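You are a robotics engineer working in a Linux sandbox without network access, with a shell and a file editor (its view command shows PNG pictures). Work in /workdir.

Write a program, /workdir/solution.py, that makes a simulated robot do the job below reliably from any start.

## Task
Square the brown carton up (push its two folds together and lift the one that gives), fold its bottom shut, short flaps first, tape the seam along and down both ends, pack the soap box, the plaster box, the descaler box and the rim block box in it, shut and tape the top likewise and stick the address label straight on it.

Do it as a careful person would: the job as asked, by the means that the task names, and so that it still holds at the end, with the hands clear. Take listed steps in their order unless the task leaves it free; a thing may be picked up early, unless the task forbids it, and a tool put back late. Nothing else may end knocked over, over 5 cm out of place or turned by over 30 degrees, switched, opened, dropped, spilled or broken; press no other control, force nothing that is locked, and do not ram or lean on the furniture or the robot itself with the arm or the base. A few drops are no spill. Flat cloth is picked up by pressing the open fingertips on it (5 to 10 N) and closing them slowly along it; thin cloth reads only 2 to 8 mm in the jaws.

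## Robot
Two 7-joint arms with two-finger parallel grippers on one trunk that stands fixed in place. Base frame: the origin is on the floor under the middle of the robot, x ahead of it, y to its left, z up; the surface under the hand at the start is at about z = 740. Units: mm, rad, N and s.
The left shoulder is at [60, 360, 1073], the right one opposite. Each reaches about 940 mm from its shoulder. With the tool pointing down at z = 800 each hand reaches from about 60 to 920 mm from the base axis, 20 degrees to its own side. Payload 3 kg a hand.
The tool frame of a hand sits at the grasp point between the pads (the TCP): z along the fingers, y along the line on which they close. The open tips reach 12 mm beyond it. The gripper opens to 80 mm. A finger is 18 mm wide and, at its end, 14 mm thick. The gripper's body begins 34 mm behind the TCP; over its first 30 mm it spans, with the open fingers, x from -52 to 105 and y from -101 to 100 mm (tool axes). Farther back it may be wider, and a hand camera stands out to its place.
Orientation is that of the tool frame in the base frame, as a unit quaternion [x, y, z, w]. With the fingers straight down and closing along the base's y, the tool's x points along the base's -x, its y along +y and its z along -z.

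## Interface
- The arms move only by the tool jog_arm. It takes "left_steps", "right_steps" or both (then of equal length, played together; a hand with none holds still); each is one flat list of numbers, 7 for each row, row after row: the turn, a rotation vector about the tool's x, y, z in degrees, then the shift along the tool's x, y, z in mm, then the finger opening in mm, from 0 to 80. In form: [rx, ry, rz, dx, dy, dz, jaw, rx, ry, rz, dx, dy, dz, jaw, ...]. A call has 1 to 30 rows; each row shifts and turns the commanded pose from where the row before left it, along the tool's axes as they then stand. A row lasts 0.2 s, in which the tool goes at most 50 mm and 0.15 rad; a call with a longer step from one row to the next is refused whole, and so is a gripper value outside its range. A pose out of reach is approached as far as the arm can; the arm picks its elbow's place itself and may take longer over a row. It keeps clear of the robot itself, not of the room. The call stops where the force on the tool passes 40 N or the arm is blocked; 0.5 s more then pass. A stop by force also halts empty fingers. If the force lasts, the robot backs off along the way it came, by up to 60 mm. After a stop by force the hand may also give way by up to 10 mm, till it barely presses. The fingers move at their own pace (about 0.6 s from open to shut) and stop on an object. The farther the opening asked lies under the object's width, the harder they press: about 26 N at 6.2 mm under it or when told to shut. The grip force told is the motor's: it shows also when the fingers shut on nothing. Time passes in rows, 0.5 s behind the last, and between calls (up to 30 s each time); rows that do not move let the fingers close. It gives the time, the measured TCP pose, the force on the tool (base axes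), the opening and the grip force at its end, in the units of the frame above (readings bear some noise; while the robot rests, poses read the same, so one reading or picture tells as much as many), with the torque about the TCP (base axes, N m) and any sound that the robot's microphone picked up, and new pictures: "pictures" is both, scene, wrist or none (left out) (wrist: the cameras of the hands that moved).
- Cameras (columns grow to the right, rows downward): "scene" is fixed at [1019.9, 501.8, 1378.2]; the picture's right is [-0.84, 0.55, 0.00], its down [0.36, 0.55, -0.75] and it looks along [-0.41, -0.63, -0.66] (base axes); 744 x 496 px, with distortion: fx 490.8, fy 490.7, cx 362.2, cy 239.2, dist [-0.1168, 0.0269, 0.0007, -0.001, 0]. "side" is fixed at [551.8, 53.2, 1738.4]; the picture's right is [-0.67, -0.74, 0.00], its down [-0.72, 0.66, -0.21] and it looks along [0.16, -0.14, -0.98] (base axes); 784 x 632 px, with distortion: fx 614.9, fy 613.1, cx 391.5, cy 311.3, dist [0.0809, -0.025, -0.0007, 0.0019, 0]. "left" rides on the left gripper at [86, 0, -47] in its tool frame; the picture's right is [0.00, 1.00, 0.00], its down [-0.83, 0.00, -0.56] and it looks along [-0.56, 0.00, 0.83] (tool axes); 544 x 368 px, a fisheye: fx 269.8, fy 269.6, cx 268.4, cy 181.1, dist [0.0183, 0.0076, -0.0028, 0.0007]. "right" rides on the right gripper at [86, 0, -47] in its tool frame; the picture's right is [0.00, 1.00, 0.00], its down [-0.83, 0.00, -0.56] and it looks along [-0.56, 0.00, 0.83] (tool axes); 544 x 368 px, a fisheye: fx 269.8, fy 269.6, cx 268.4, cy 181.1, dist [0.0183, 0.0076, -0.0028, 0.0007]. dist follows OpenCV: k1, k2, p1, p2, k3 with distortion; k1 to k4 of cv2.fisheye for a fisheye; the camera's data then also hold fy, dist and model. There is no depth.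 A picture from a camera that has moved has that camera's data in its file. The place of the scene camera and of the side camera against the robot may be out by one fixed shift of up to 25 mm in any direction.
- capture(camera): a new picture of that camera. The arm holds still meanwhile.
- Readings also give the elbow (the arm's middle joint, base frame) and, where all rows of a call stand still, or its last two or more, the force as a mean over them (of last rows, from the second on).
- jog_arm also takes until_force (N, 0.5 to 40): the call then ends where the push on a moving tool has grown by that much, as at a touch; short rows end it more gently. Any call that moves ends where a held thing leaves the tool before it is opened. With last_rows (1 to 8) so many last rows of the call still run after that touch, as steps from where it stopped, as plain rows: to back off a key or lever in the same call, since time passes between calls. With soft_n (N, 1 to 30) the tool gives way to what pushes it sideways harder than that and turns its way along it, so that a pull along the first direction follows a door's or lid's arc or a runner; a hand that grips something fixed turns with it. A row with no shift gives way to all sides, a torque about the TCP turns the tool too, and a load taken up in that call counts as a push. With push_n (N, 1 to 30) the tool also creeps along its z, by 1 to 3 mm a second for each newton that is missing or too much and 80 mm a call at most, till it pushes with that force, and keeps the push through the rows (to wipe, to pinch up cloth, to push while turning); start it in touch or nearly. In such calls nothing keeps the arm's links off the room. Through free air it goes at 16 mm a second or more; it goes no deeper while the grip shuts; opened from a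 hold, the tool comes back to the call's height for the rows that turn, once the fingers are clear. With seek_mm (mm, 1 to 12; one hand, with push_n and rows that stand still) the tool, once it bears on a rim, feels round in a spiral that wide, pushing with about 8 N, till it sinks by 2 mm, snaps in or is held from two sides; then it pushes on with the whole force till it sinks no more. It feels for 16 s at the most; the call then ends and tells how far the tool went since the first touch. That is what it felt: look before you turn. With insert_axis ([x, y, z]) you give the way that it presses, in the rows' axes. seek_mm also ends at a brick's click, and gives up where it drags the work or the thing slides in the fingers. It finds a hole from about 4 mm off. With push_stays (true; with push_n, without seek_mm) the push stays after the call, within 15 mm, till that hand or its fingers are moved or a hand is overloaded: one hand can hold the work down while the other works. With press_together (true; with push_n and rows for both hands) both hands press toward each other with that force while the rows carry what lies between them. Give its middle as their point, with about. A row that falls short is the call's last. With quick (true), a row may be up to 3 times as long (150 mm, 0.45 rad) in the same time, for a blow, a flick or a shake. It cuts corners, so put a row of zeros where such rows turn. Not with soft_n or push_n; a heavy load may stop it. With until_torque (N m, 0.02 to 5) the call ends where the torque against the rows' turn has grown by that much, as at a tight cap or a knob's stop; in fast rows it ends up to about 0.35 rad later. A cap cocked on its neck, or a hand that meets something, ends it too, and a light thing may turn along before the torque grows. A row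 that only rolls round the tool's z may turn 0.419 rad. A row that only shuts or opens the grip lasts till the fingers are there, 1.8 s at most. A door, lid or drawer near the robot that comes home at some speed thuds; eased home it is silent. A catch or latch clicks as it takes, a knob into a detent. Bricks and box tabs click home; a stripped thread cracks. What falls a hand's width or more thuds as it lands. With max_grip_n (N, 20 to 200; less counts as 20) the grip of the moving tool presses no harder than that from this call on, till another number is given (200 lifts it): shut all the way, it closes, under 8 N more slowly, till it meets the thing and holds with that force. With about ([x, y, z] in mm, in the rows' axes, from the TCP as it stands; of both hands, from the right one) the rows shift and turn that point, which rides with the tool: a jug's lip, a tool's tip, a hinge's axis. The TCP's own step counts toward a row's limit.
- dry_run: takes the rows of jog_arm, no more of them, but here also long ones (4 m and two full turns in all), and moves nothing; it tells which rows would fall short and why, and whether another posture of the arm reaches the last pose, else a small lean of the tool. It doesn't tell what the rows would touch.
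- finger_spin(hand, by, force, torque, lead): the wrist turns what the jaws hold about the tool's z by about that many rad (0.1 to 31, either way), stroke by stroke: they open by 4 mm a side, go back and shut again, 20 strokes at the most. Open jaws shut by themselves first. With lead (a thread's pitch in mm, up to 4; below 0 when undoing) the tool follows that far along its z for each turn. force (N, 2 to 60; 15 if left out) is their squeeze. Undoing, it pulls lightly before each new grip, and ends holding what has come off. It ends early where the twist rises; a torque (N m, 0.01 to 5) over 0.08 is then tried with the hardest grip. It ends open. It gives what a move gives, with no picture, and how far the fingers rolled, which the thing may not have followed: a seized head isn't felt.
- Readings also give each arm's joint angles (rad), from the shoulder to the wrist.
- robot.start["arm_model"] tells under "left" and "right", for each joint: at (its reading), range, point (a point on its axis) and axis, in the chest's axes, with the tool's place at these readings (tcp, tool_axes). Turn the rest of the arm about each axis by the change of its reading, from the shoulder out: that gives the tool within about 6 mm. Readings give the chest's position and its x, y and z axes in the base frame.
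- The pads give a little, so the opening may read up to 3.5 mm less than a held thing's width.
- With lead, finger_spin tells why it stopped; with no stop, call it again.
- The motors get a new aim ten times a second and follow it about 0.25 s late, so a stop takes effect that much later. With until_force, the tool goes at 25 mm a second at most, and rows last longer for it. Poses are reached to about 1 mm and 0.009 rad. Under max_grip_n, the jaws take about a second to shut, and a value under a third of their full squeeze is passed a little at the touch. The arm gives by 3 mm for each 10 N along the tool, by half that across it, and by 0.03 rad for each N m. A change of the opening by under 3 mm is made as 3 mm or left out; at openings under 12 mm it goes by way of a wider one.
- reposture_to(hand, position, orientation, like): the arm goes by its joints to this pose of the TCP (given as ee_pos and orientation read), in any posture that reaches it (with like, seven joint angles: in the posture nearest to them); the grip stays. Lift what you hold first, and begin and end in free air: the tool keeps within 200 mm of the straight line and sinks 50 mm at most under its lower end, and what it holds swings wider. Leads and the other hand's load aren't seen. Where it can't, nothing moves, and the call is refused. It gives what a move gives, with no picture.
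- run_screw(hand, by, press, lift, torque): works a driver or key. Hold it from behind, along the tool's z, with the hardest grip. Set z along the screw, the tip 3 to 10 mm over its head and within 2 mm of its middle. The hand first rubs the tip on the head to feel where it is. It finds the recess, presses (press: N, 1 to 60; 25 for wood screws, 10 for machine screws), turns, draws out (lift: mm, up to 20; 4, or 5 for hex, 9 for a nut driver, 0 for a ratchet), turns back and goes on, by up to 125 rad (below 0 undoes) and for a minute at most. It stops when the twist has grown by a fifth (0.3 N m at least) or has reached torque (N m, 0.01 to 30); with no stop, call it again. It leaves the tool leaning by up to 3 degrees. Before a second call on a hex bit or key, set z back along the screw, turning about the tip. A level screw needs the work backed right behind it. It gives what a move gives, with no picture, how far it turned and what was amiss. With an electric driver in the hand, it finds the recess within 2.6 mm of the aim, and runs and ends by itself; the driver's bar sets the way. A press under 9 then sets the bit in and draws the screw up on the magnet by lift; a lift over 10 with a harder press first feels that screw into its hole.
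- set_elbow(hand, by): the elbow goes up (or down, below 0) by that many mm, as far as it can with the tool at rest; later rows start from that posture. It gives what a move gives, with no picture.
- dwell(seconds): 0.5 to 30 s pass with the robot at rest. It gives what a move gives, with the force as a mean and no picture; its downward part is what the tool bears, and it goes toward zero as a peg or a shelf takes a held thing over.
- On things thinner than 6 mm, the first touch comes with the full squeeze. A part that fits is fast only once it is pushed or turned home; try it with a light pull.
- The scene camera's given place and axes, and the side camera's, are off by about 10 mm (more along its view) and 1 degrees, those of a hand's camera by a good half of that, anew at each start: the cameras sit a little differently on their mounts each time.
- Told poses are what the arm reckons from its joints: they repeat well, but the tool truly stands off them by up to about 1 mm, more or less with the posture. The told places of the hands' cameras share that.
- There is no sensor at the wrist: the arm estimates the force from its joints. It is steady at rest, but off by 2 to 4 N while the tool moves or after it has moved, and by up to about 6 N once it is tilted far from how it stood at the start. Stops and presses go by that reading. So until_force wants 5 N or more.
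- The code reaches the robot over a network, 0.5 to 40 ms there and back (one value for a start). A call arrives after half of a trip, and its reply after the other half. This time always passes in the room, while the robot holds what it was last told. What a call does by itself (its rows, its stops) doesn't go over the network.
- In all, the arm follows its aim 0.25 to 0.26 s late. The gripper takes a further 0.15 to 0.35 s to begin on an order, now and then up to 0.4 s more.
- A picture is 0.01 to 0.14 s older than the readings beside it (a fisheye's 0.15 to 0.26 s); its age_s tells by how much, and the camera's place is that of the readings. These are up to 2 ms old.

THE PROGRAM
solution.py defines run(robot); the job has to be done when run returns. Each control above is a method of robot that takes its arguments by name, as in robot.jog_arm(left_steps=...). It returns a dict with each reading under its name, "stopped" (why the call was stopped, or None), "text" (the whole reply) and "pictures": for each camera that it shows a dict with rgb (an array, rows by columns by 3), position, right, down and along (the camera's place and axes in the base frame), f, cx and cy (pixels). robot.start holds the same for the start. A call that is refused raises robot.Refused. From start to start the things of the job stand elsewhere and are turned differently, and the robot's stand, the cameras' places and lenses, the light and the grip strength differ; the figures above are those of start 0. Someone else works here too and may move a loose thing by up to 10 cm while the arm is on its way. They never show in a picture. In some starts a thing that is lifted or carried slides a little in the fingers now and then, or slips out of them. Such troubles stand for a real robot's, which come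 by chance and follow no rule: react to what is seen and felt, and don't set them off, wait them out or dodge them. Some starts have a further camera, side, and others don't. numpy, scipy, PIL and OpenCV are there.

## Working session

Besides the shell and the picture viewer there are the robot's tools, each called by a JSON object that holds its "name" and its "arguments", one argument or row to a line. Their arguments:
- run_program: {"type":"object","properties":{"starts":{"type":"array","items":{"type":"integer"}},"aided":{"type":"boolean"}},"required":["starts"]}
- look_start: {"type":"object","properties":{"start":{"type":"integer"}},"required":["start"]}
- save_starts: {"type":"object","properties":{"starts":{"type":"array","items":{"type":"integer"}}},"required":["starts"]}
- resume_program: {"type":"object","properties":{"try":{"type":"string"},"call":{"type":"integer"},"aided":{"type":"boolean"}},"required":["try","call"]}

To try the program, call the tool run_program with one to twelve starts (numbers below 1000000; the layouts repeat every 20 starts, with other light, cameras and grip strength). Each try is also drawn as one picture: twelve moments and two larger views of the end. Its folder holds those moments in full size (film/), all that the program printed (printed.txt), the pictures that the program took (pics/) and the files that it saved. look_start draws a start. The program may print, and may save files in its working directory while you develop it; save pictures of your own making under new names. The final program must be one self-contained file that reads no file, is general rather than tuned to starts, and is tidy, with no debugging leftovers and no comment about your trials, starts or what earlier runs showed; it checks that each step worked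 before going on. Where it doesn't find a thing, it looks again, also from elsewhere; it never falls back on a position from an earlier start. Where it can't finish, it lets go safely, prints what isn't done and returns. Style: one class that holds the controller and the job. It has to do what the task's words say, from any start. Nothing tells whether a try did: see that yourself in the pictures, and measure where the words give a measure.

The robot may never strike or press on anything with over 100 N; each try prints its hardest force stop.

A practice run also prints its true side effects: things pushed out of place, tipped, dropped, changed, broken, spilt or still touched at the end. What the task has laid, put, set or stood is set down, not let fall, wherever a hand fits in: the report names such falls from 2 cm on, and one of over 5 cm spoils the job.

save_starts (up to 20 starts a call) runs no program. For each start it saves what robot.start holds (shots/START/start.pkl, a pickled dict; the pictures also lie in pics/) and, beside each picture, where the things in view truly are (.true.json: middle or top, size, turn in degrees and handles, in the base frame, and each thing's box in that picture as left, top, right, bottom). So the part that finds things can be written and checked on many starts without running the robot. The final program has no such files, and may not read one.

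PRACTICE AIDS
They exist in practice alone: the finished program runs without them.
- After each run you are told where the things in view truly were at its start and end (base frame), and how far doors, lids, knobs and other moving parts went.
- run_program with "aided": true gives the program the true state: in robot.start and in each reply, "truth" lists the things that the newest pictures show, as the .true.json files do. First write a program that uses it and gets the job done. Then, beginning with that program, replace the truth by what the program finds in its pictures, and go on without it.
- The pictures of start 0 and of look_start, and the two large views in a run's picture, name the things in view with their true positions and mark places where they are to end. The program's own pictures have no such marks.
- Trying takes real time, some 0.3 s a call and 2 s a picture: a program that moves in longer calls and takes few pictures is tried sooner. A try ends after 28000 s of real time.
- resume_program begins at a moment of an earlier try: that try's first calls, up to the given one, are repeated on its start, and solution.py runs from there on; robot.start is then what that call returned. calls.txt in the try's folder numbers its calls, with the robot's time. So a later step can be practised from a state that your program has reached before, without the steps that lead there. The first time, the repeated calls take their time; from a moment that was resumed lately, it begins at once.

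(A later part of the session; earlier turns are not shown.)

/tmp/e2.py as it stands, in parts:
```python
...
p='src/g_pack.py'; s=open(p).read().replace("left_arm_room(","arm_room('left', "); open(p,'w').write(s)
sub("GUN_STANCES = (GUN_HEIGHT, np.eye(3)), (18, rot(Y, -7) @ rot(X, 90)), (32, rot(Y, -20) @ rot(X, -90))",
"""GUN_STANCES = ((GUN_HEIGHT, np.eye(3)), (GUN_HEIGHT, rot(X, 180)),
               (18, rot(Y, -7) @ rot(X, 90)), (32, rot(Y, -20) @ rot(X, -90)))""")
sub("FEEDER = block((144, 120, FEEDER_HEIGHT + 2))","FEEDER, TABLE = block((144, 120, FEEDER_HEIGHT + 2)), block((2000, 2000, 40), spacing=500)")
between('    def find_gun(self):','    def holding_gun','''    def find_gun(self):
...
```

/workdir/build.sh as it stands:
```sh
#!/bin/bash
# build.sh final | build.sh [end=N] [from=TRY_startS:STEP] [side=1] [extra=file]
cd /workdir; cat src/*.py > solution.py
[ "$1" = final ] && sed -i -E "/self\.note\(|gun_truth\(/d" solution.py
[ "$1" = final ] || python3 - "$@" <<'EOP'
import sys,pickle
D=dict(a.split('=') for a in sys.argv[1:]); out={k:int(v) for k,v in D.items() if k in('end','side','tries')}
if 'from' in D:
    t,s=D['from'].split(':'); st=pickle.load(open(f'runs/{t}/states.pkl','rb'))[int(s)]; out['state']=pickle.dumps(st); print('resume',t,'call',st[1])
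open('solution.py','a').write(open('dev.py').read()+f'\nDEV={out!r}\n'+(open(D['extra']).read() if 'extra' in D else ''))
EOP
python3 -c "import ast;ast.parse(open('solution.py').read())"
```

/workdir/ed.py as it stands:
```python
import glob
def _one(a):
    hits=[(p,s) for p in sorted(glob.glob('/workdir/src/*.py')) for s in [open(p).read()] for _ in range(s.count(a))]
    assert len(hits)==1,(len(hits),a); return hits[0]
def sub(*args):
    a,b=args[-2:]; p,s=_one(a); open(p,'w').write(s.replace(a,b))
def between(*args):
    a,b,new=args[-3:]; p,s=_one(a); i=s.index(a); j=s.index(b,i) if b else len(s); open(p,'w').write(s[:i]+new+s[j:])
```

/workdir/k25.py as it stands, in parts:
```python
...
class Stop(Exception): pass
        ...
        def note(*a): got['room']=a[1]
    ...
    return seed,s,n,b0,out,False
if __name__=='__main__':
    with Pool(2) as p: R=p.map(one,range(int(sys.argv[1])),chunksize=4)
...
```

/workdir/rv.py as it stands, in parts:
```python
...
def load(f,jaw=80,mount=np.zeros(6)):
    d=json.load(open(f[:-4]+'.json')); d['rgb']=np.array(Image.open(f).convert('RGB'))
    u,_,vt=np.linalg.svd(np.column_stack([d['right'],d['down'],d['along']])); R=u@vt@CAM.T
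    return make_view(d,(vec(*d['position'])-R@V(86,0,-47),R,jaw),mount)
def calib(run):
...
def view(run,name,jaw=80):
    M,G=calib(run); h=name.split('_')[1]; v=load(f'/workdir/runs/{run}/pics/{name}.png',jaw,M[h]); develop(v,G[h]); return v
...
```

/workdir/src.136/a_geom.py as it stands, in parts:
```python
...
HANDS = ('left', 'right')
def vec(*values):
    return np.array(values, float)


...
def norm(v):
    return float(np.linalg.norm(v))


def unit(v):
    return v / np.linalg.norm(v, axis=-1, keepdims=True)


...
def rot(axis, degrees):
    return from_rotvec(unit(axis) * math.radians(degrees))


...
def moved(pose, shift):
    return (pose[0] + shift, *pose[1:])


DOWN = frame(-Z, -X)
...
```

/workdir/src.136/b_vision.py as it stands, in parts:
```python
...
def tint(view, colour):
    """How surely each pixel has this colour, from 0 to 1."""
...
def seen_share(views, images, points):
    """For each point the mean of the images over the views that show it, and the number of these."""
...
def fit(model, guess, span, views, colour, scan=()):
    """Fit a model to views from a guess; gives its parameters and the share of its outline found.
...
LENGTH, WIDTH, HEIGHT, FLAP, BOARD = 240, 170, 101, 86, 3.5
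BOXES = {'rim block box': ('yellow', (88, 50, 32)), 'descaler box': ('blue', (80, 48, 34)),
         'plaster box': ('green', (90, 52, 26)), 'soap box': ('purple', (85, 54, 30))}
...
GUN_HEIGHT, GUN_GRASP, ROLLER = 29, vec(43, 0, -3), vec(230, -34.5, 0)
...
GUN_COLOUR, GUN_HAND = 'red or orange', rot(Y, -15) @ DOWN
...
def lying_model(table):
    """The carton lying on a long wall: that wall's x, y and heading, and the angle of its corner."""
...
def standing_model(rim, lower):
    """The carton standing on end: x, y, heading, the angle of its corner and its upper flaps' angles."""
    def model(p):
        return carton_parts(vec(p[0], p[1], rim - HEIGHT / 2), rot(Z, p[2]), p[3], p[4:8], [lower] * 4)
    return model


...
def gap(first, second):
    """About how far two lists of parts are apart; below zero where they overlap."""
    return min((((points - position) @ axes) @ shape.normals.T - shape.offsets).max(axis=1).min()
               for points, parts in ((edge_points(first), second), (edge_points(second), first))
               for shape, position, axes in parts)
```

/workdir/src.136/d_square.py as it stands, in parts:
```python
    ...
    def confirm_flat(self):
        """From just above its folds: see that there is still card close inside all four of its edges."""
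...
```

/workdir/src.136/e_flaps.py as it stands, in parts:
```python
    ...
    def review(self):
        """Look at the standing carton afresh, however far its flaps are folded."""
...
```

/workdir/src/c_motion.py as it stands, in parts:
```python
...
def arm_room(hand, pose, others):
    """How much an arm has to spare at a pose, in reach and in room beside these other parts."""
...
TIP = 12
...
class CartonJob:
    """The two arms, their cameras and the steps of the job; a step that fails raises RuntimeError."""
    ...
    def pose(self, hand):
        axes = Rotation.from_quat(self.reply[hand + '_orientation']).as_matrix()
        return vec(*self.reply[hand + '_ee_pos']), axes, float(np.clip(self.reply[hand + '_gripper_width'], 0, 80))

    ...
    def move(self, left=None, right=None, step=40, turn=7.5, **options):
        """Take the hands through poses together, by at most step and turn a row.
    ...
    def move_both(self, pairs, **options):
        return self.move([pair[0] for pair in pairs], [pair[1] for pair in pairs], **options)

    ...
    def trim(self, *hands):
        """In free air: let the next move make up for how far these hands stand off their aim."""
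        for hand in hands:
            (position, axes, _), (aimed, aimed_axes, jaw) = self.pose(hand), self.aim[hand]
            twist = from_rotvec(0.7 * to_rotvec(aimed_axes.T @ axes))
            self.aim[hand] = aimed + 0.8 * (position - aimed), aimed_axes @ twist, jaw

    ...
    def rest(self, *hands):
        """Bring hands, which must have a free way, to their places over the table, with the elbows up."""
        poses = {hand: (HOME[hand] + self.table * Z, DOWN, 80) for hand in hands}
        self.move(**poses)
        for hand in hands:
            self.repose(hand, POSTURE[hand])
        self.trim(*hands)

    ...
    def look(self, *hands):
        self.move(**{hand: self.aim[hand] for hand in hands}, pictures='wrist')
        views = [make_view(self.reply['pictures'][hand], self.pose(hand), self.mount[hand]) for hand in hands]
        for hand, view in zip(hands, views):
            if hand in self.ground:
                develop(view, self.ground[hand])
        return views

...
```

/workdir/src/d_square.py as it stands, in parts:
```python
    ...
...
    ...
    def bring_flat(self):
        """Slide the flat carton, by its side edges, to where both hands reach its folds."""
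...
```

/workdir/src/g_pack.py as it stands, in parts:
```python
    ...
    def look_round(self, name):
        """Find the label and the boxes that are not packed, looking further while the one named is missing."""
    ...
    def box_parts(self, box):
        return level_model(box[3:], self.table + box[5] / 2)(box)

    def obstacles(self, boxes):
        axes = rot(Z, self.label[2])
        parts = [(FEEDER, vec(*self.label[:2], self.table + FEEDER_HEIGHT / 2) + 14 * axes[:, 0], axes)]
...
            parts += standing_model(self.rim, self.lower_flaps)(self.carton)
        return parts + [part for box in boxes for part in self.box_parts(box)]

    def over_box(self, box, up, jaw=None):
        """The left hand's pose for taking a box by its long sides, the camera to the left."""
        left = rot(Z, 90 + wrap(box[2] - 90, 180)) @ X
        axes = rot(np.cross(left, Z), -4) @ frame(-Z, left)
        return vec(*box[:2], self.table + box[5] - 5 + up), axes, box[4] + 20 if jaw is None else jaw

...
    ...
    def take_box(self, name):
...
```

```bash
cd /workdir && cp -r src src.136 && python3 - <<'E'
from ed import sub, between
sub("""                    place, _ = fit(model, guess - (0, 0, back), (12, 12, 8), views, GUN_COLOUR)
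""","""                    span = (12, 12, 8) if height == GUN_HEIGHT else (30, 30, 25)
                    place, _ = fit(model, guess - (0, 0, back), span, views, GUN_COLOUR)
""")
between("    def confirm_flat(self):","    def bring_flat(self):",'''    def still_flat(self, views):
        """Whether there is card close inside all four edges of where the flat carton was found."""
        axes = rot(Z, self.lying[2])
        run, side = np.tile(np.linspace(-1, 1, 21), (2, 1)), np.outer((-1, 1), np.ones(21))
        ring = np.stack([np.vstack([side, run]) * ((LENGTH + WIDTH) / 2 - 9) + WIDTH / 2,
                         np.vstack([run, side]) * (HEIGHT / 2 + FLAP - 9), np.full((4, 21), 8)], axis=-1)
        share, count = seen_share(views, [tint(view, 'brown') for view in views],
                                  vec(*self.lying[:2], self.table) + ring @ axes.T)
        return (share.sum(axis=1) >= 0.7 * (count > 0).sum(axis=1)).all()

    def box_below(self, view, pose):
        """The name of a box that lies where the fingers come down to this pose, or None."""
        tips = (pose[0] + pose[1] @ vec(-9, 0, TIP)) * (1, 1, 0) + (self.table + 28) * Z
        out = unit(pose[1][:, 0] * (1, 1, 0))
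        points = tips + np.outer(range(-4, 22, 2), out)[:, None] + np.outer(range(-50, 51, 2), np.cross(Z, out))
        for name, (colour, _) in BOXES.items():
            share, _ = seen_share([view], [tint(view, colour)], points)
            self.note('below', name, share.sum())
            if share.sum() > 12:
                return name
        return None

    def make_room(self, name):
        """Slide a box away from the flat carton, both as that lies and as it is to lie."""
        flat, goal = (lying_model(self.table)((*place[:3], 2)) for place in (self.lying, FLAT_PLACE))
        self.rest(*HANDS)
        boxes = self.look_round(name)
        self.move((None, rot(Z, -45) @ DOWN))
        box = boxes.pop(name)
        self.drag_box(box, flat + self.obstacles(boxes.values()),
                      lambda slid: gap(self.box_parts(slid), flat + goal) - 32)

    def come_beside(self, poses, height):
        """Let both hands down to this height over poses beside the flat carton, having seen that they have room."""
        def lower(up):
            if not self.move(*[moved(pose, up * Z) for pose in poses], step=5, until_force=14):
                raise RuntimeError('something lies under a hand beside the flat carton')

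        self.move(*[moved(pose, 90 * Z) for pose in poses])
        lower(55)
        self.trim(*HANDS)
        views = self.look(*HANDS)
        if not self.still_flat(views):
            raise RuntimeError('the flat carton is no longer there')
        if name := self.box_below(views[0], poses[0]):
            self.make_room(name)
            raise RuntimeError('the %s lay too near the flat carton' % name)
        lower(height)

''')
sub("""        goal = vec(660, -176, -90)

        def grip(""","""        def grip(""")
sub("""            if norm(self.lying[:2] - goal[:2]) < 7 and abs(self.lying[2] - goal[2]) < 2.5:
                return
            self.move(*grip(self.lying, -8, 90))
            self.move(*grip(self.lying, -8, 55))
            self.trim(*HANDS)
            self.confirm_flat()
            self.move(*grip(self.lying, -8, 2), step=10)
            self.move(*grip(self.lying, 4, 2), step=4)
            self.move_both([grip(self.lying[:3] + part * (goal - self.lying[:3]), 4, 2)
                            for part in (0.25, 0.5, 0.75, 1)], step=10, turn=1.5)
            self.move_both([grip(goal, -6, 3), grip(goal, -6, 130)], step=20)
""","""            way = FLAT_PLACE - self.lying[:3]
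            if norm(way[:2]) < 7 and abs(way[2]) < 2.5:
                return
            self.come_beside(grip(self.lying, -8, 0), 10)
            self.move_both([grip(self.lying, -8, 2), grip(self.lying, 4, 2)], step=4)
            self.move_both([grip(self.lying[:3] + part * way, 4, 2) for part in (0.25, 0.5, 0.75, 1)],
                           step=10, turn=1.5)
            self.move_both([grip(FLAT_PLACE, -6, 3), grip(FLAT_PLACE, -6, 130)], step=20)
""")
sub("""        self.move_both([[moved(pose, height * Z) for pose in beside] for height in (90, 55)])
        self.trim(*HANDS)
        self.confirm_flat()
        self.move(*[moved(pose, 6 * Z) for pose in beside], step=8)
""","""        self.come_beside(beside, 6)
""")
sub("WORK_PLACE = vec(680, -183, -19)","FLAT_PLACE, WORK_PLACE = vec(660, -176, -90), vec(680, -183, -19)")
sub("""        parts += standing_model(self.rim, self.lower_flaps)(self.carton)
        return parts + [part""","""        if self.carton is not None:
            parts += standing_model(self.rim, self.lower_flaps)(self.carton)
        return parts + [part""")
sub('''    def drag_box(self, box, others):
        """Press the shut fingers on a box and slide it to the nearest spot where it can be taken, or else inward."""''',
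'''    def drag_box(self, box, others, room):
        """Press the shut fingers on a box and slide it to the nearest spot where it has room, or else inward."""''')
sub("""        rooms = [arm_room('left', moved(self.over_box(box, 0), shift), others) for shift in shifts]
        choices = [shift for spare in (14, 5) for shift, room in zip(shifts, rooms) if room >= spare]
""","""        spares = [room(box + np.r_[shift, 0, 0, 0]) for shift in shifts]
        choices = [shift for least in (14, 5) for shift, spare in zip(shifts, spares) if spare >= least]
""")
sub("raise RuntimeError('there is no room to take a box')","raise RuntimeError('there is no room to slide a box')")
sub("""    def take_box(self, name):
        colour, size = BOXES[name]
""","""    def take_box(self, name):
        def room(lying):
            return arm_room('left', self.over_box(lying, 0), others)

        colour, size = BOXES[name]
""")
sub("""            self.note('room', name, arm_room('left', self.over_box(box, 0), others))
""","""            self.note('room', name, room(box))
""")
sub("""            elif arm_room('left', self.over_box(box, 0), others) < 2:
                self.drag_box(box, others)
""","""            elif room(box) < 2:
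                self.drag_box(box, others, room)
""")
sub("('square the carton up', self.square_up, 4)","('square the carton up', self.square_up, 6)")
E
cat k1.py | head -20
cat > k9.py <<'E'
# how much box colour the close views before squaring show under the left fingers
from rv import *
import sys
from multiprocessing import Pool
def one(run):
    out=[]
    try:
        for f in sorted(glob.glob(f'/workdir/runs/{run}/pics/0[1-7]*_left.json')):
            d=json.load(open(f)); p=d['position']
            if not (835<p[2]<875 and p[0]>560 and -40<p[1]<120 and d['along'][2]<-.7): continue
            n=os.path.basename(f)[:-5]; v=view(run,n,50); pose=v.tool
            tips = (pose[0] + pose[1] @ vec(-9, 0, TIP)) * (1, 1, 0) + (740 + 28) * Z
            o = unit(pose[1][:, 0] * (1, 1, 0))
            points = tips + np.outer(range(-4, 22, 2), o)[:, None] + np.outer(range(-50, 51, 2), np.cross(Z, o))
            out.append((n[:3],[int(seen_share([v],[tint(v,c)],points)[0].sum()) for c,_ in BOXES.values()],int(seen_share([v],[v.free],points)[1].sum())))
    except Exception as e: out.append(repr(e))
    return run,out
if __name__=='__main__':
    runs=[os.path.basename(r) for a in sys.argv[1:] for r in sorted(glob.glob(f'/workdir/runs/{a}_start*'))]
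    for r,o in Pool(4).imap(one,runs): print(r,o)
E
./build.sh final; nproc; time python3 k9.py 136 131 129
```

```text
import pickle, numpy as np, cv2, math
src=''.join(open(f'/workdir/src/{f}.py').read() for f in ('a_geom','b_vision','c_motion','d_square','e_flaps','f_tape','g_pack','h_label','z_run'))
exec(src); V=vec; exec(open('/workdir/kin.py').read())
np.set_printoptions(precision=2, suppress=True, linewidth=160)
S8=pickle.load(open('/workdir/shots/8/start.pkl','rb')); ARM={h:Arm(S8['arm_model'][h]) for h in HANDS}
def job(x,y,h,rim):
    j=CartonJob.__new__(CartonJob); j.table=740; j.rim=rim; j.carton=vec(x,y,h,90,90,90,90,90); j.gun_hold=GUN_HAND.T @ -GUN_GRASP, GUN_HAND.T; return j
def manifold(A,p,R,q0,n=60,step=0.08):
    q,e=A.ik(p,R,q0,100,margin=-0.6); out=[q]
    for sgn in (1,-1):
        q=out[0] if sgn==1 else first; first=q.copy(); last=None
        for k in range(n):
            c,S,P,Ax=A.fk(q); J=np.vstack([np.cross(Ax,c-P).T/300,Ax.T]); nv=np.linalg.svd(J)[2][-1]
            if last is None: nv*=sgn*np.sign(nv[0])
            elif nv@last<0: nv=-nv
            last=nv; q,e=A.ik(p,R,q+step*nv,10,margin=-0.6)
            if e>1: break
            out.append(q) if sgn==1 else out.insert(0,q)
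    return np.array(out)
def track(h,q,poses,step=25,turn=8):
2
136_start540 [('044', [0, 0, 0, 0], 663)]
136_start541 [('027', [0, 0, 0, 0], 619), ('043', [0, 0, 0, 0], 663)]
136_start542 [('043', [0, 0, 0, 0], 663)]
136_start543 [('027', [0, 0, 0, 0], 663), ('043', [0, 0, 0, 0], 663)]
136_start544 [('028', [0, 91, 0, 0], 624), ('045', [0, 100, 0, 0], 627), ('062', [0, 121, 0, 0], 617), ('079', [0, 133, 0, 0], 639)]
136_start545 [('027', [0, 0, 0, 0], 618), ('043', [0, 0, 0, 0], 663)]
136_start546 [('027', [0, 0, 0, 0], 613), ('043', [0, 0, 0, 0], 647)]
136_start547 [('028', [0, 0, 0, 0], 663), ('043', [0, 43, 0, 0], 663), ('059', [0, 45, 0, 0], 663), ('076', [0, 4, 0, 0], 663)]
136_start548 [('027', [0, 0, 0, 0], 654), ('042', [0, 0, 0, 0], 663)]
136_start561 [('028', [0, 0, 0, 0], 663), ('043', [0, 0, 0, 0], 663)]
136_start563 [('027', [0, 0, 0, 0], 618), ('043', [0, 0, 0, 0], 663)]
136_start567 [('028', [0, 0, 0, 0], 663), ('043', [0, 0, 0, 0], 663)]
131_start500 [('043', [0, 0, 0, 0], 663)]
131_start501 [('027', [0, 0, 0, 0], 663), ('043', [0, 0, 0, 0], 663)]
131_start502 [('043', [0, 0, 0, 0], 663)]
131_start503 [('027', [0, 0, 0, 0], 663), ('043', [0, 0, 0, 0], 663)]
131_start504 [('027', [0, 0, 0, 0], 663), ('043', [0, 5, 0, 0], 663)]
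131_start505 [('027', [0, 0, 0, 0], 619), ('043', [0, 0, 0, 0], 663)]
131_start506 [('027', [0, 0, 0, 0], 641), ('043', [0, 0, 0, 0], 663)]
131_start507 [('027', [0, 0, 0, 0], 640), ('043', [0, 0, 0, 0], 663)]
131_start508 [('027', [0, 0, 0, 0], 641), ('043', [0, 0, 0, 0], 663)]
131_start521 [('030', [0, 0, 0, 0], 590), ('045', [0, 0, 0, 0], 640)]
131_start523 [('027', [0, 0, 0, 0], 663), ('043', [0, 0, 0, 0], 663)]
131_start524 [('028', [0, 0, 0, 0], 650), ('043', [0, 2, 0, 0], 663)]
129_start440 [('043', [0, 0, 0, 0], 663)]
129_start441 [('027', [0, 0, 0, 0], 641), ('044', [0, 0, 0, 0], 663)]
129_start442 [('044', [0, 0, 0, 0], 663)]
129_start443 [('027', [0, 0, 0, 0], 663), ('042', [0, 0, 0, 0], 663)]
129_start444 [('027', [0, 0, 0, 0], 630), ('043', [0, 0, 0, 0], 663)]
129_start445 [('027', [0, 0, 0, 0], 663), ('044', [0, 0, 0, 0], 663)]
129_start446 [('027', [0, 0, 0, 0], 641), ('043', [0, 0, 0, 0], 663)]
129_start447 [('028', [0, 0, 0, 0], 663), ('043', [0, 0, 0, 0], 663)]
129_start448 [('027', [0, 0, 0, 0], 626), ('043', [0, 0, 0, 0], 663)]
129_start460 [('042', [0, 0, 0, 0], 663)]
129_start465 [('027', [0, 0, 0, 0], 557), ('043', [0, 0, 0, 0], 617)]
129_start480 [('043', [0, 0, 0, 0], 663)]
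real	0m33.616s
user	0m58.285s
sys	0m4.018s
```

```bash
cd /workdir && python3 - <<'E'
from rv import *
for run,step,call,extra in (('136_start544',1,27,{}),('136_start547',1,27,{})):
    M,G=calib(run); pickle.dump({step:(step,call,dict(mount=M,ground=G,**extra))},open(f'runs/{run}/states.pkl','wb'))
E
./build.sh from=136_start544:1 end=2; grep -n "def review" -A45 src/e_flaps.py | head -110; python3 -c "
import json,glob
for t in json.load(open(glob.glob('/workdir/shots/1/pics/*scene.true.json')[0])):
    if 'gun' in str(t): print(t)"
```

```text
resume 136_start544 call 27
18:    def review(self):
19-        """Look at the standing carton afresh, however far its flaps are folded."""
20-        self.move(looking(560, 0, self.rim + 200, -45), looking(560, -330, self.rim + 200, 45))
21-        views, model = self.look(*HANDS), standing_model(self.rim, self.lower_flaps)
22-        fits = [fit(model, (*self.carton[:4], *flaps), (35, 35, 12, 5, 12, 12, 12, 12), views, 'brown', range(4, 8))[0]
23-                for flaps in FLAP_STAGES]
24-        self.carton = max(fits, key=lambda p: judge(model, p, views, 'brown')[0])
25-        self.locate(views, 8, (10, 10, 10, 10))
26-        self.rest(*HANDS)
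27-
28-    def misplacement(self):
29-        """The way from the carton to where the tape gun reaches both of its ends: along it, across it and round."""
30-        return (WORK_PLACE - self.carton[:3]) @ rot(Z, self.carton[2])
31-
32-    def straighten(self):
33-        """Slide the standing carton sideways and round, between both hands, into line with the work place."""
34-        def clamp(place, depth, up=0):
35-            along, left, _ = rot(Z, place[2]).T
36-            point = vec(*place[:2], self.rim - 28 + up) - 55 * along
37-            return [touching(point + side * (WIDTH / 2 + BOARD - depth) * left,
38-                             rot(along, -52 * side) @ frame(-Z, side * left), 80, -9) for side in (1, -1)]
39-
40-        if norm(self.misplacement()[1:] / (13, 4)) < 1:
41-            return
42-        start, goal = self.carton[:3].copy(), WORK_PLACE - self.misplacement()[0] * rot(Z, WORK_PLACE[2]) @ X
43-        self.rest(*HANDS)
44-        self.move_both([clamp(start, -50, 170), clamp(start, -35, 40)])
45-        self.trim(*HANDS)
46-        self.move(*clamp(start, -10), step=15)
47-        self.move(*clamp(start, 7), step=3)
48-        self.move_both([clamp(start + part * (goal - start), 7) for part in (0.5, 1)], step=6, turn=1.5)
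49-        self.move(*clamp(goal, -10), step=5)
50-        self.move_both([clamp(goal, -35, 40), clamp(goal, -50, 170)], step=25)
51-        self.carton[:3] = goal
52-        self.rest(*HANDS)
53-        self.review()
54-        if norm(self.misplacement()[1:] / (13, 4)) > 1.4:
55-            raise RuntimeError('the carton does not slide into place')
56-
57-    def fold_short_flaps(self):
58-        """Bend both short flaps far in, each with the inner finger of one hand, so that they stay down."""
59-        def pose(end, inward, up):
60-            centre, along, left = self.place()
61-            lean, jaw = rot(left, -12), 80 if end < 0 else 66
62-            point = centre + end * (LENGTH / 2 - inward) * along + (up - 4) * Z + end * (jaw / 2 + 14) * lean @ along
63-            return touching(point + 32 * end * left, rot(along, 6 * end) @ lean @ frame(-Z, -end * left), jaw)
```

{"name": "resume_program", "arguments": {
  "try": "136_start544",
  "call": 27
}}

```text
start 544: the program ran to its end; ended at 186 s after 64 calls; force stops 2, the hardest at 51 N; side effects: none; picture: runs/137_start544/film.png
truly, at the start (base frame, mm): brown carton middle [705.0, -167.0, 742.0], turned -78.0 degrees; soap box middle [725.0, 38.0, 755.0], turned -60.0 degrees; brown carton inside top [661.0, -176.0, 828.0], turned -78.0 degrees; plaster box middle [792.0, 183.0, 753.0], turned -109.0 degrees; descaler box middle [621.0, 26.0, 757.0], turned -116.0 degrees; rim block box middle [675.0, 163.0, 756.0], turned -75.0 degrees; address label middle [895.0, 44.0, 815.0], turned -108.0 degrees; brown carton back bottom flap middle [649.0, -353.0, 752.0], turned to 0.0 degrees (shut 90.0, open 0.0); brown carton back wall middle [741.0, -333.0, 752.0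], turned to 178.0 degrees (shut 90.0, open 0.0); brown carton front bottom flap middle [613.0, -186.0, 742.0], turned to 0.0 degrees (shut 90.0, open 0.0); brown carton left bottom flap middle [609.0, -151.0, 749.0], turned to 0.0 degrees (shut 90.0, open 0.0); brown carton back top flap middle [832.0, -313.0, 752.0], turned to 0.0 degrees (shut 90.0, open 0.0); brown carton left wall middle [697.0, -132.0, 749.0], turned to 2.0 degrees (shut 90.0, open 0.0); red tape gun middle [784.0, -586.0, 769.0], turned 10.0 degrees; brown carton front top flap middle [796.0, -147.0, 742.0], turned to 0.0 degrees (shut 90.0, open 0.0); brown carton left top flap middle [785.0, -113.0, 749.0], turned to 0.0 degrees (shut 90.0, open 0.0)
truly, at the end (base frame, mm): brown carton middle [728.0, -99.0, 876.0], turned 161.0 degrees; soap box middle [725.0, 38.0, 755.0], turned -60.0 degrees; brown carton inside top [701.0, -181.0, 921.0], turned 161.0 degrees; plaster box middle [792.0, 183.0, 753.0], turned -109.0 degrees; descaler box middle [629.0, 56.0, 757.0], turned -113.0 degrees; rim block box middle [675.0, 163.0, 756.0], turned -75.0 degrees; address label middle [895.0, 44.0, 815.0], turned -108.0 degrees; brown carton front bottom flap middle [728.0, -99.0, 970.0], turned to 0.0 degrees (shut 90.0, open 0.0); brown carton back bottom flap middle [655.0, -256.0, 970.0], turned to 0.2 degrees (shut 90.0, open 0.0); brown carton back wall middle [655.0, -256.0, 876.0], turned to 96.7 degrees (shut 90.0, open 0.0); brown carton left bottom flap middle [807.0, -216.0, 966.0], turned to 0.3 degrees (shut 90.0, open 0.0); brown carton right bottom flap middle [576.0, -138.0, 966.0], turned to 0.0 degrees (shut 90.0, open 0.0); brown carton left wall middle [807.0, -216.0, 876.0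], turned to 83.3 degrees (shut 90.0, open 0.0); brown carton right wall middle [576.0, -139.0, 876.0], turned to 83.3 degrees (shut 90.0, open 0.0); brown carton front top flap middle [728.0, -100.0, 783.0], turned to 1.2 degrees (shut 90.0, open 0.0); brown carton back top flap middle [654.0, -257.0, 783.0], turned to -0.8 degrees (shut 90.0, open 0.0)
truly, parts that move: brown carton back bottom flap turns from 90 (shut) to 0 (open) degrees: 0 at the start, 0 to 0.2 on the way, 0.2 at the end; brown carton back wall turns from 90 (shut) to 0 (open) degrees: 178 at the start, 52.7 to 178 on the way, 96.7 at the end; brown carton front bottom flap turns from 90 (shut) to 0 (open) degrees: 0 at the start, 0 to 0 on the way, 0 at the end; brown carton left bottom flap turns from 90 (shut) to 0 (open) degrees: 0 at the start, 0 to 0.3 on the way, 0.3 at the end; brown carton back top flap turns from 90 (shut) to 0 (open) degrees: 0 at the start, -1.2 to 0 on the way, -0.8 at the end; brown carton left wall turns from 90 (shut) to 0 (open) degrees: 2 at the start, 2 to 127.3 on the way, 83.3 at the end; brown carton front top flap turns from 90 (shut) to 0 (open) degrees: 0 at the start, 0 to 1.5 on the way, 1.2 at the end; brown carton left top flap turns from 90 (shut) to 0 (open) degrees: 0 at the start, 0 to 0 on the way, 0 at the end
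Trouble: the descaler box lay too near the flat carton
```

```bash
cd /workdir && cut -c1-190 runs/137_start544/log.txt | sed 's/ q[-0-9.,]*//g' | head -70
```

```text
== 1 square the carton up
[28] 53s find_flat:721 |r 649,-290,1030 F-0,1,1 w80 TR 
[29] 54s find_flat:722 |r 649,-290,1029 F1,1,1 w80 TR 
[30] 56s find_flat:721 |r 659,-169,1010 F-0,1,-0 w80 TR 
[31] 56s find_flat:722 |r 659,-170,1010 F-1,1,-0 w80 TR 
[32] 58s rest:678 |r 599,-420,1060 F-1,0,-0 w80 TR 
  FIT1 find_flat:728 brown 704.6,-166.7,-78.0,2.0 from 706,-169,-78,2 TR 
[33] 62s come_beside:771 |l 587,-57,843 F0,0,0 w50 |r 678,-482,844 F-2,-1,3 w50 TR 
[34] 64s lower:768 |l 586,-56,807 F1,-2,3 w50 |r 677,-482,809 F0,-0,3 w50 TR 
[35] 65s come_beside:774 |l 586,-56,807 F1,-2,2 w50 |r 677,-482,808 F1,-1,1 w50 TR 
  NOTE below rim block box 0.0
  NOTE below descaler box 115.0
[36] 68s rest:678 |l 600,90,1059 F0,-1,-0 w80 |r 600,-420,1059 F-0,-1,-0 w80 TR 
[37] 70s look_round:1437 |l 700,110,1002 F-0,-1,0 w80 TR 
[38] 72s look_round:1438 |l 700,110,1001 F0,-2,-0 w80 TR 
[39] 73s look_round:1437 |l 689,210,1001 F-0,-2,0 w80 TR 
[40] 74s look_round:1438 |l 690,210,1001 F-0,-1,0 w80 TR 
  FIT2 find_level:1423 yellow 676.6,161.8,104.6 from 676,164,102 
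  FIT3 find_level:1423 blue 616.8,-6.4,67.1 from 616,-4,66 
  FIT4 find_level:1423 green 792.5,183.2,70.7 from 792,184,72 
  FIT5 find_level:1423 purple 726.5,37.2,120.4 from 724,40,120 
  FIT6 find_level:1423 white 894.0,45.6,162.1 from 896,44,162 
[41] 77s make_room:760 |l 690,210,1001 F-0,-2,0 w80 TR 
  NOTE leaning 20.0 0.3,0.0,-1.0 -1.0,0.0,-0.3
[42] 81s stroke:658 |l 622,-6,989 F2,-0,-1 w0 TR 
[43] 87s let_down:641 |l 622,-6,854 F0,-2,0 w0 TR 
[44] 90s let_down:641 |l 622,-6,798 F0,0,-1 w0 TR 
[45] 92s stroke:662 STOP:stopped in row 8 (left hand): the force on the tool passed its limit at 40 N (the readings are from after the  |l 622,-6,788 F0,-2,2 w0
[46] 96s stroke:664 |l 636,73,788 F0,-1,2 w0 TR 
[47] 98s stroke:665 |l 635,73,1007 F2,-1,-0 w0 TR 
  NOTE TROUBLE the descaler box lay too near the flat carton
[48] 99s withdraw:1690 |l 631,73,1040 F1,-0,-1 w0 TR 
[49] 100s withdraw:1690 |r 600,-420,1079 F0,-1,0 w80 TR 
[50] 101s withdraw:1691 |l 631,72,1039 F1,-0,-1 w0 |r 600,-420,1079 F0,-0,0 w80 TR 
[51] 102s rest:678 |l 600,90,1059 F1,-0,0 w80 |r 600,-420,1060 F0,1,2 w80 TR 
[52] 104s find_flat:721 |r 650,-290,1030 F1,-1,2 w80 TR 
[53] 104s find_flat:722 |r 650,-290,1030 F2,-1,-0 w80 TR 
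[54] 106s find_flat:721 |r 660,-169,1010 F0,1,-0 w80 TR 
[55] 107s find_flat:722 |r 660,-170,1010 F0,1,0 w80 TR 
[56] 109s rest:678 |r 599,-421,1060 F1,2,0 w80 TR 
  FIT7 find_flat:728 brown 704.9,-167.0,-78.0,2.0 from 706,-169,-78,2 TR 
[57] 113s come_beside:771 |l 586,-56,843 F1,-1,2 w50 |r 678,-482,844 F-1,-1,1 w50 TR 
[58] 115s lower:768 |l 586,-56,808 F2,-1,2 w50 |r 677,-482,809 F0,-1,3 w50 TR 
[59] 116s come_beside:774 |l 586,-56,808 F1,-1,1 w50 |r 677,-482,809 F0,-1,3 w50 TR 
  NOTE below rim block box 0.0
  NOTE below descaler box 0.0
  NOTE below plaster box 0.0
  NOTE below soap box 0.0
[60] 118s lower:768 |l 586,-56,762 F-0,-1,1 w50 |r 677,-482,763 F-2,-1,2 w50 TR 
[61] 120s bring_flat:797 |l 589,-63,753 F-1,10,3 w50 |r 675,-475,755 F4,-12,2 w50 TR 
[62] 123s bring_flat:798 |l 568,-50,753 F4,10,0 w50 |r 567,-471,755 F2,-12,0 w50 TR 
[63] 125s bring_flat:800 |l 567,-44,882 F-1,-1,0 w50 |r 567,-476,883 F-0,-0,-0 w50 TR 
[64] 128s rest:678 |l 601,90,1060 F1,-1,0 w80 |r 599,-420,1060 F0,0,-0 w80 TR 
[65] 130s find_flat:721 |r 650,-290,1031 F1,-0,-0 w80 TR 
[66] 131s find_flat:722 |r 650,-291,1031 F0,-0,2 w80 TR 
[67] 132s find_flat:721 |r 660,-170,1011 F1,1,-1 w80 TR 
[68] 133s find_flat:722 |r 660,-170,1011 F1,-0,-1 w80 TR 
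[69] 136s rest:678 |r 601,-418,1060 F0,-1,1 w80 TR 
  FIT8 find_flat:728 brown 659.8,-176.0,-89.9,2.0 from 660,-179,-90,2 TR 
[70] 139s come_beside:771 |l 658,-37,840 F0,-1,1 w50 |r 660,-483,843 F2,1,-0 w50 TR 
[71] 142s lower:768 |l 659,-37,805 F2,-3,2 w50 |r 660,-485,808 F0,0,1 w50 TR 
[72] 143s come_beside:774 |l 659,-37,805 F2,-2,2 w50 |r 660,-485,808 F0,-0,1 w50 TR 
  NOTE below rim block box 0.0
  NOTE below descaler box 0.0
  NOTE below plaster box 0.0
  NOTE below soap box 0.0
[73] 145s lower:768 |l 660,-37,757 F-0,-2,2 w50 |r 661,-484,760 F-1,-1,2 w50 TR 
[74] 148s square_up:829 |l 660,-37,753 F-4,2,12 w50 |r 661,-484,753 F-1,0,5 w50 TR 
  NOTE touch 1.9,11.6,-0.0,4.9
[75] 149s square_up:829 |l 660,-37,753 F-5,3,15 w50 |r 661,-484,753 F-4,1,9 w50 TR 
```

```bash
cd /workdir && grep -H "stroke.*STOP" runs/*/log.txt | sed 's/ q[-0-9.,]*//g; s/(the readings.*|/|/' | cut -c1-200 | tail -30; tail -5 runs/137_start544/log.txt | cut -c1-150; grep "^\[45\]" runs/137_start544/log.txt
```

```text
runs/096_start201/log.txt:[284] 601s stroke:624 STOP:stopped in row 8 (left hand): the arm was blocked; the commanded pose is now the measured one |l 834,-2,836 F-1,1,-1 w0 ! the left forearm leant on
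runs/096_start201/log.txt:[320] 670s stroke:624 STOP:stopped in row 8 (left hand): the arm was blocked (forearm on something outside); the commanded pose is now th |l 835,-2,835 F-1,1,-1 w0 ! the left
runs/096_start201/log.txt:[340] 712s stroke:626 STOP:stopped in row 9 (left hand): the force on the tool changed by as much as was asked; the commanded pose now li |l 831,1,787 F-2,0,0 w0 ! hardest pr
runs/096_start203/log.txt:[232] 506s stroke:626 STOP:stopped in row 9 (left hand): the force on the tool changed by as much as was asked; the commanded pose now li |l 779,135,782 F-1,1,-0 w0 TR fB90 l
runs/096_start203/log.txt:[262] 565s stroke:626 STOP:stopped in row 6 (left hand): the force on the tool changed by as much as was asked; the commanded pose now li |l 798,-1,785 F1,1,3 w0 ! the left f
runs/096_start206/log.txt:[211] 464s stroke:626 STOP:stopped in row 8 (left hand): the force on the tool changed by as much as was asked; the commanded pose now li |l 620,14,790 F2,0,1 w0 TR fB90 kB90
runs/096_start206/log.txt:[241] 525s stroke:626 STOP:stopped in row 8 (left hand): the force on the tool changed by as much as was asked; the commanded pose now li |l 799,113,781 F1,-0,2 w0 TR fB90 lB
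runs/096_start209/log.txt:[231] 495s stroke:626 STOP:stopped in row 8 (left hand): the force on the tool changed by as much as was asked; the commanded pose now li |l 779,160,782 F-1,0,1 w0 TR fB90 lB
runs/096_start209/log.txt:[261] 551s stroke:626 STOP:stopped in row 8 (left hand): the force on the tool changed by as much as was asked; the commanded pose now li |l 788,38,786 F-2,0,0 w0 TR fB90 kB9
runs/102_start201/log.txt:[268] 571s stroke:639 STOP:stopped in row 9 (left hand): the force on the tool changed by as much as was asked; the commanded pose now li |l 830,-6,788 F1,-0,1 w0 TR fB90 kB9
runs/124_start305/log.txt:[154] 365s stroke:655 STOP:stopped in row 4 (right hand): the force on the tool changed by as much as was asked; the commanded pose now l |r 856,-625,870 F-1,2,2 w0 TR fB35 k
runs/124_start305/log.txt:[169] 399s stroke:655 STOP:stopped in row 4 (right hand): the force on the tool changed by as much as was asked; the commanded pose now l |r 859,-625,870 F-1,-1,-0 w0 TR fB35
runs/124_start305/log.txt:[184] 433s stroke:655 STOP:stopped in row 7 (right hand): the force on the tool changed by as much as was asked; the commanded pose now l |r 866,-632,863 F-1,-2,0 w0 TR fB35 
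runs/124_start305/log.txt:[195] 461s stroke:655 STOP:stopped in row 5 (right hand): the force on the tool changed by as much as was asked; the commanded pose now l |r 865,-600,812 F-0,2,1 w0 TR fB35 k
runs/124_start305/log.txt:[208] 493s stroke:655 STOP:stopped in row 6 (right hand): the force on the tool changed by as much as was asked; the commanded pose now l |r 865,-601,811 F-0,0,2 w0 TR fB35 k
runs/124_start305/log.txt:[226] 530s stroke:655 STOP:stopped in row 7 (right hand): the force on the tool changed by as much as was asked; the commanded pose now l |r 865,-600,811 F-0,2,1 w0 TR fB35 k
runs/124_start305/log.txt:[239] 563s stroke:655 STOP:stopped in row 7 (right hand): the force on the tool changed by as much as was asked; the commanded pose now l |r 866,-600,812 F0,1,-1 w0 TR fB35 k
runs/124_start305/log.txt:[252] 598s stroke:655 STOP:stopped in row 8 (right hand): the force on the tool changed by as much as was asked; the commanded pose now l |r 868,-601,812 F1,0,1 w0 TR fB35 kB
runs/124_start305/log.txt:[265] 632s stroke:655 STOP:stopped in row 7 (right hand): the force on the tool changed by as much as was asked; the commanded pose now l |r 868,-600,812 F-1,0,0 w0 TR fB35 k
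runs/124_start305/log.txt:[278] 664s stroke:655 STOP:stopped in row 7 (right hand): the force on the tool changed by as much as was asked; the commanded pose now l |r 868,-600,812 F0,-1,-1 w0 TR fB35 
runs/124_start305/log.txt:[296] 702s stroke:655 STOP:stopped in row 6 (right hand): the force on the tool changed by as much as was asked; the commanded pose now l |r 869,-602,812 F-1,1,0 w0 TR fB35 k
runs/124_start305/log.txt:[309] 735s stroke:655 STOP:stopped in row 7 (right hand): the force on the tool changed by as much as was asked; the commanded pose now l |r 869,-601,812 F1,-0,0 w0 TR fB35 k
runs/124_start305/log.txt:[322] 768s stroke:655 STOP:stopped in row 6 (right hand): the force on the tool changed by as much as was asked; the commanded pose now l |r 871,-600,812 F-0,-1,0 w0 TR fB35 
runs/124_start305/log.txt:[335] 803s stroke:655 STOP:stopped in row 7 (right hand): the force on the tool changed by as much as was asked; the commanded pose now l |r 870,-601,811 F0,0,-0 w0 TR fB35 k
runs/124_start305/log.txt:[348] 837s stroke:655 STOP:stopped in row 6 (right hand): the force on the tool changed by as much as was asked; the commanded pose now l |r 872,-601,813 F-1,1,1 w0 TR fB35 k
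runs/130_start443/log.txt:[349] 709s stroke:662 STOP:stopped in row 8 (left hand): the force on the tool changed by as much as was asked; the commanded pose now li |l 805,-66,786 F-3,1,1 w0 TR fB90 kB
runs/130_start443/log.txt:[361] 742s stroke:662 STOP:stopped in row 8 (left hand): the force on the tool changed by as much as was asked; the commanded pose now li |l 794,94,786 F-1,0,1 w0 TR fB90 lB9
runs/134_start506/log.txt:[273] 594s stroke:662 STOP:stopped in row 8 (left hand): the force on the tool changed by as much as was asked; the commanded pose now li |l 800,254,781 F-1,0,2 w0 TR fB90 kB
runs/134_start507/log.txt:[286] 612s stroke:662 STOP:stopped in row 9 (left hand): the force on the tool changed by as much as was asked; the commanded pose now li |l 797,46,789 F-0,-0,2 w0 TR fB90 kB
runs/137_start544/log.txt:[45] 92s stroke:662 STOP:stopped in row 8 (left hand): the force on the tool passed its limit at 40 N |l 622,-6,788 F0,-2,2 w0 TR 
[87] 183s square_up:885 |l 753,-89,887 F4,14,3 w50 q-0.1,1.4,0.9,1.0,0.9,1.0,-0.6 |r 686,-282,885 F-2,-7,0 w80 q-0.7,0.8,0.5,1.9,1.5,1.2,0.5 TR 
[88] 184s square_up:888 |l 754,-90,877 F6,12,3 w50 q-0.0,1.5,0.9,0.9,0.9,1.0,-0.5 |r 686,-282,876 F-2,-6,4 w80 q-0.7,0.8,0.5,1.9,1.5,1.2,0.5 TR 
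[89] 185s square_up:890 |l 755,-81,875 F-0,3,-0 w50 q-0.1,1.5,0.9,1.0,0.8,1.0,-0.6 |r 682,-290,876 F2,5,-1 w80 q-0.7,0.8,0.5,1.9,1.4,1.2,0.5 TR 
[90] 186s square_up:891 |l 760,-69,1025 F0,4,-2 w50 q-0.2,1.2,0.9,1.2,0.9,1.0,-0.4 |r 677,-304,1026 F1,5,-2 w80 q-0.8,0.5,0.6,2.1,1.5,1.3,0.7 TR 
== done; resume step 2 at call 90
[45] 92s stroke:662 STOP:stopped in row 8 (left hand): the force on the tool passed its limit at 40 N (the readings are from after the  |l 622,-6,788 F0,-2,2 w0 q0.4,0.7,0.1,1.8,-0.6,0.4,1.1 TR 
```

```bash
cd /workdir && ./build.sh from=136_start547:1 end=2
```

```text
resume 136_start547 call 27
```

{"name": "resume_program", "arguments": {
  "try": "136_start547",
  "call": 27
}}

```text
start 547: the program ran to its end; ended at 152 s after 50 calls; force stops 0; side effects: none; picture: runs/138_start547/film.png
truly, at the start (base frame, mm): brown carton middle [737.0, -208.0, 742.0], turned -106.0 degrees; soap box middle [791.0, 51.0, 755.0], turned -98.0 degrees; brown carton inside top [694.0, -196.0, 828.0], turned -106.0 degrees; plaster box middle [790.0, 188.0, 753.0], turned -75.0 degrees; descaler box middle [669.0, 31.0, 757.0], turned -85.0 degrees; rim block box middle [675.0, 164.0, 756.0], turned -102.0 degrees; address label middle [912.0, 109.0, 815.0], turned -54.0 degrees; brown carton back bottom flap middle [599.0, -345.0, 752.0], turned to 0.0 degrees (shut 90.0, open 0.0); brown carton right bottom flap middle [593.0, -380.0, 745.0], turned to -0.0 degrees (shut 90.0, open 0.0); brown carton back wall middle [690.0, -372.0, 752.0], turned to 178.0 degrees (shut 90.0, open 0.0); brown carton right wall middle [680.0, -405.0, 745.0], turned to 2.0 degrees (shut 90.0, open 0.0); brown carton front bottom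 flap middle [647.0, -182.0, 742.0], turned to 0.0 degrees (shut 90.0, open 0.0); brown carton back top flap middle [780.0, -398.0, 752.0], turned to 0.0 degrees (shut 90.0, open 0.0); brown carton left bottom flap middle [661.0, -150.0, 749.0], turned to 0.0 degrees (shut 90.0, open 0.0); brown carton right top flap middle [766.0, -430.0, 745.0], turned to -0.0 degrees (shut 90.0, open 0.0); brown carton left wall middle [747.0, -175.0, 749.0], turned to 2.0 degrees (shut 90.0, open 0.0)
truly, at the end (base frame, mm): brown carton middle [730.0, -98.0, 876.0], turned 162.0 degrees; soap box middle [791.0, 51.0, 755.0], turned -98.0 degrees; brown carton inside top [702.0, -180.0, 921.0], turned 162.0 degrees; plaster box middle [790.0, 188.0, 753.0], turned -75.0 degrees; descaler box middle [722.0, 42.0, 757.0], turned -86.0 degrees; rim block box middle [675.0, 164.0, 756.0], turned -102.0 degrees; address label middle [912.0, 109.0, 815.0], turned -54.0 degrees; brown carton front bottom flap middle [730.0, -98.0, 970.0], turned to 0.1 degrees (shut 90.0, open 0.0); brown carton back bottom flap middle [657.0, -256.0, 970.0], turned to 0.2 degrees (shut 90.0, open 0.0); brown carton back wall middle [657.0, -256.0, 876.0], turned to 96.5 degrees (shut 90.0, open 0.0); brown carton left bottom flap middle [809.0, -216.0, 966.0], turned to 0.3 degrees (shut 90.0, open 0.0); brown carton right bottom flap middle [578.0, -138.0, 966.0], turned to 0.0 degrees (shut 90.0, open 0.0); brown carton left wall middle [809.0, -216.0, 876.0], turned to 83.5 degrees (shut 90.0, open 0.0); brown carton right wall middle [578.0, -138.0, 876.0], turned to 83.5 degrees (shut 90.0, open 0.0); brown carton front top flap middle [729.0, -99.0, 783.0], turned to 0.7 degrees (shut 90.0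, open 0.0); brown carton back top flap middle [657.0, -256.0, 783.0], turned to -0.8 degrees (shut 90.0, open 0.0)
truly, parts that move: brown carton back bottom flap turns from 90 (shut) to 0 (open) degrees: 0 at the start, 0 to 0.2 on the way, 0.2 at the end; brown carton right bottom flap turns from 90 (shut) to 0 (open) degrees: -0 at the start, -0.1 to -0 on the way, 0 at the end; brown carton back wall turns from 90 (shut) to 0 (open) degrees: 178 at the start, 53.5 to 178 on the way, 96.5 at the end; brown carton right wall turns from 90 (shut) to 0 (open) degrees: 2 at the start, 2 to 126.5 on the way, 83.5 at the end; brown carton front bottom flap turns from 90 (shut) to 0 (open) degrees: 0 at the start, 0 to 0.1 on the way, 0.1 at the end; brown carton back top flap turns from 90 (shut) to 0 (open) degrees: 0 at the start, -1.3 to 0 on the way, -0.8 at the end; brown carton left bottom flap turns from 90 (shut) to 0 (open) degrees: 0 at the start, 0 to 0.4 on the way, 0.3 at the end; brown carton right top flap turns from 90 (shut) to 0 (open) degrees: -0 at the start, -0 to -0 on the way, 0 at the end
Trouble: the descaler box lay too near the flat carton
```

```bash
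cd /workdir && python3 seqp.py 136_start541 100 600 | tr ' ' '\n' | grep "_r:5[28][0-9],-\(45\|58\)" | tr '\n' ' '; echo; N=$(python3 seqp.py 136_start541 100 600 | tr ' ' '\n' | grep "_r:5[28][0-9],-\(45\|58\)" | head -2 | cut -c1-3); python3 k7.py 136_start541 $N | head -1; grep -n "rim" src/g_pack.py src/f_tape.py src/e_flaps.py | grep "self.rim *[,=]" | grep "= " | head
```

```text
116_r:528,-452,1072 119_r:587,-585,1052 228_r:528,-453,1072 230_r:589,-586,1052 540_r:529,-453,1072 542_r:589,-585,1052 562_r:527,-454,1071 564_r:586,-586,1051 584_r:528,-454,1072 586_r:588,-586,1052 
29 0 [314.13   0.83] [ 701.41 -616.33   10.04]
src/g_pack.py:40:            parts += standing_model(self.rim, self.lower_flaps)(self.carton)
src/f_tape.py:51:        around = standing_model(self.rim, self.lower_flaps)(self.carton) + [(TABLE, (self.table - 20) * Z, np.eye(3))]
src/f_tape.py:367:        self.rim, self.lower_flaps = table + HEIGHT + 1, 90
src/e_flaps.py:11:        model = standing_model(self.rim, self.lower_flaps)
src/e_flaps.py:21:        views, model = self.look(*HANDS), standing_model(self.rim, self.lower_flaps)
```

```bash
cd /workdir && python3 - <<'E'
from rv import *
run='136_start541'; M,G=calib(run)
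pickle.dump({13:(13,541,dict(mount=M,ground=G,rim=842.,lower_flaps=90,carton=vec(680,-183,-19,90,40,88,40,88),gun_place=vec(701.4,-616.3,10)))},open(f'runs/{run}/states.pkl','wb'))
E
cat > x_rev.py <<'E'
_tape = CartonJob.tape
def tape(self):
    if not getattr(self, 'seen', 0): self.seen = 1; self.review()
    _tape(self)
CartonJob.tape = tape
E
./build.sh from=136_start541:13 end=15 tries=4 extra=x_rev.py
```

```text
resume 136_start541 call 541
```

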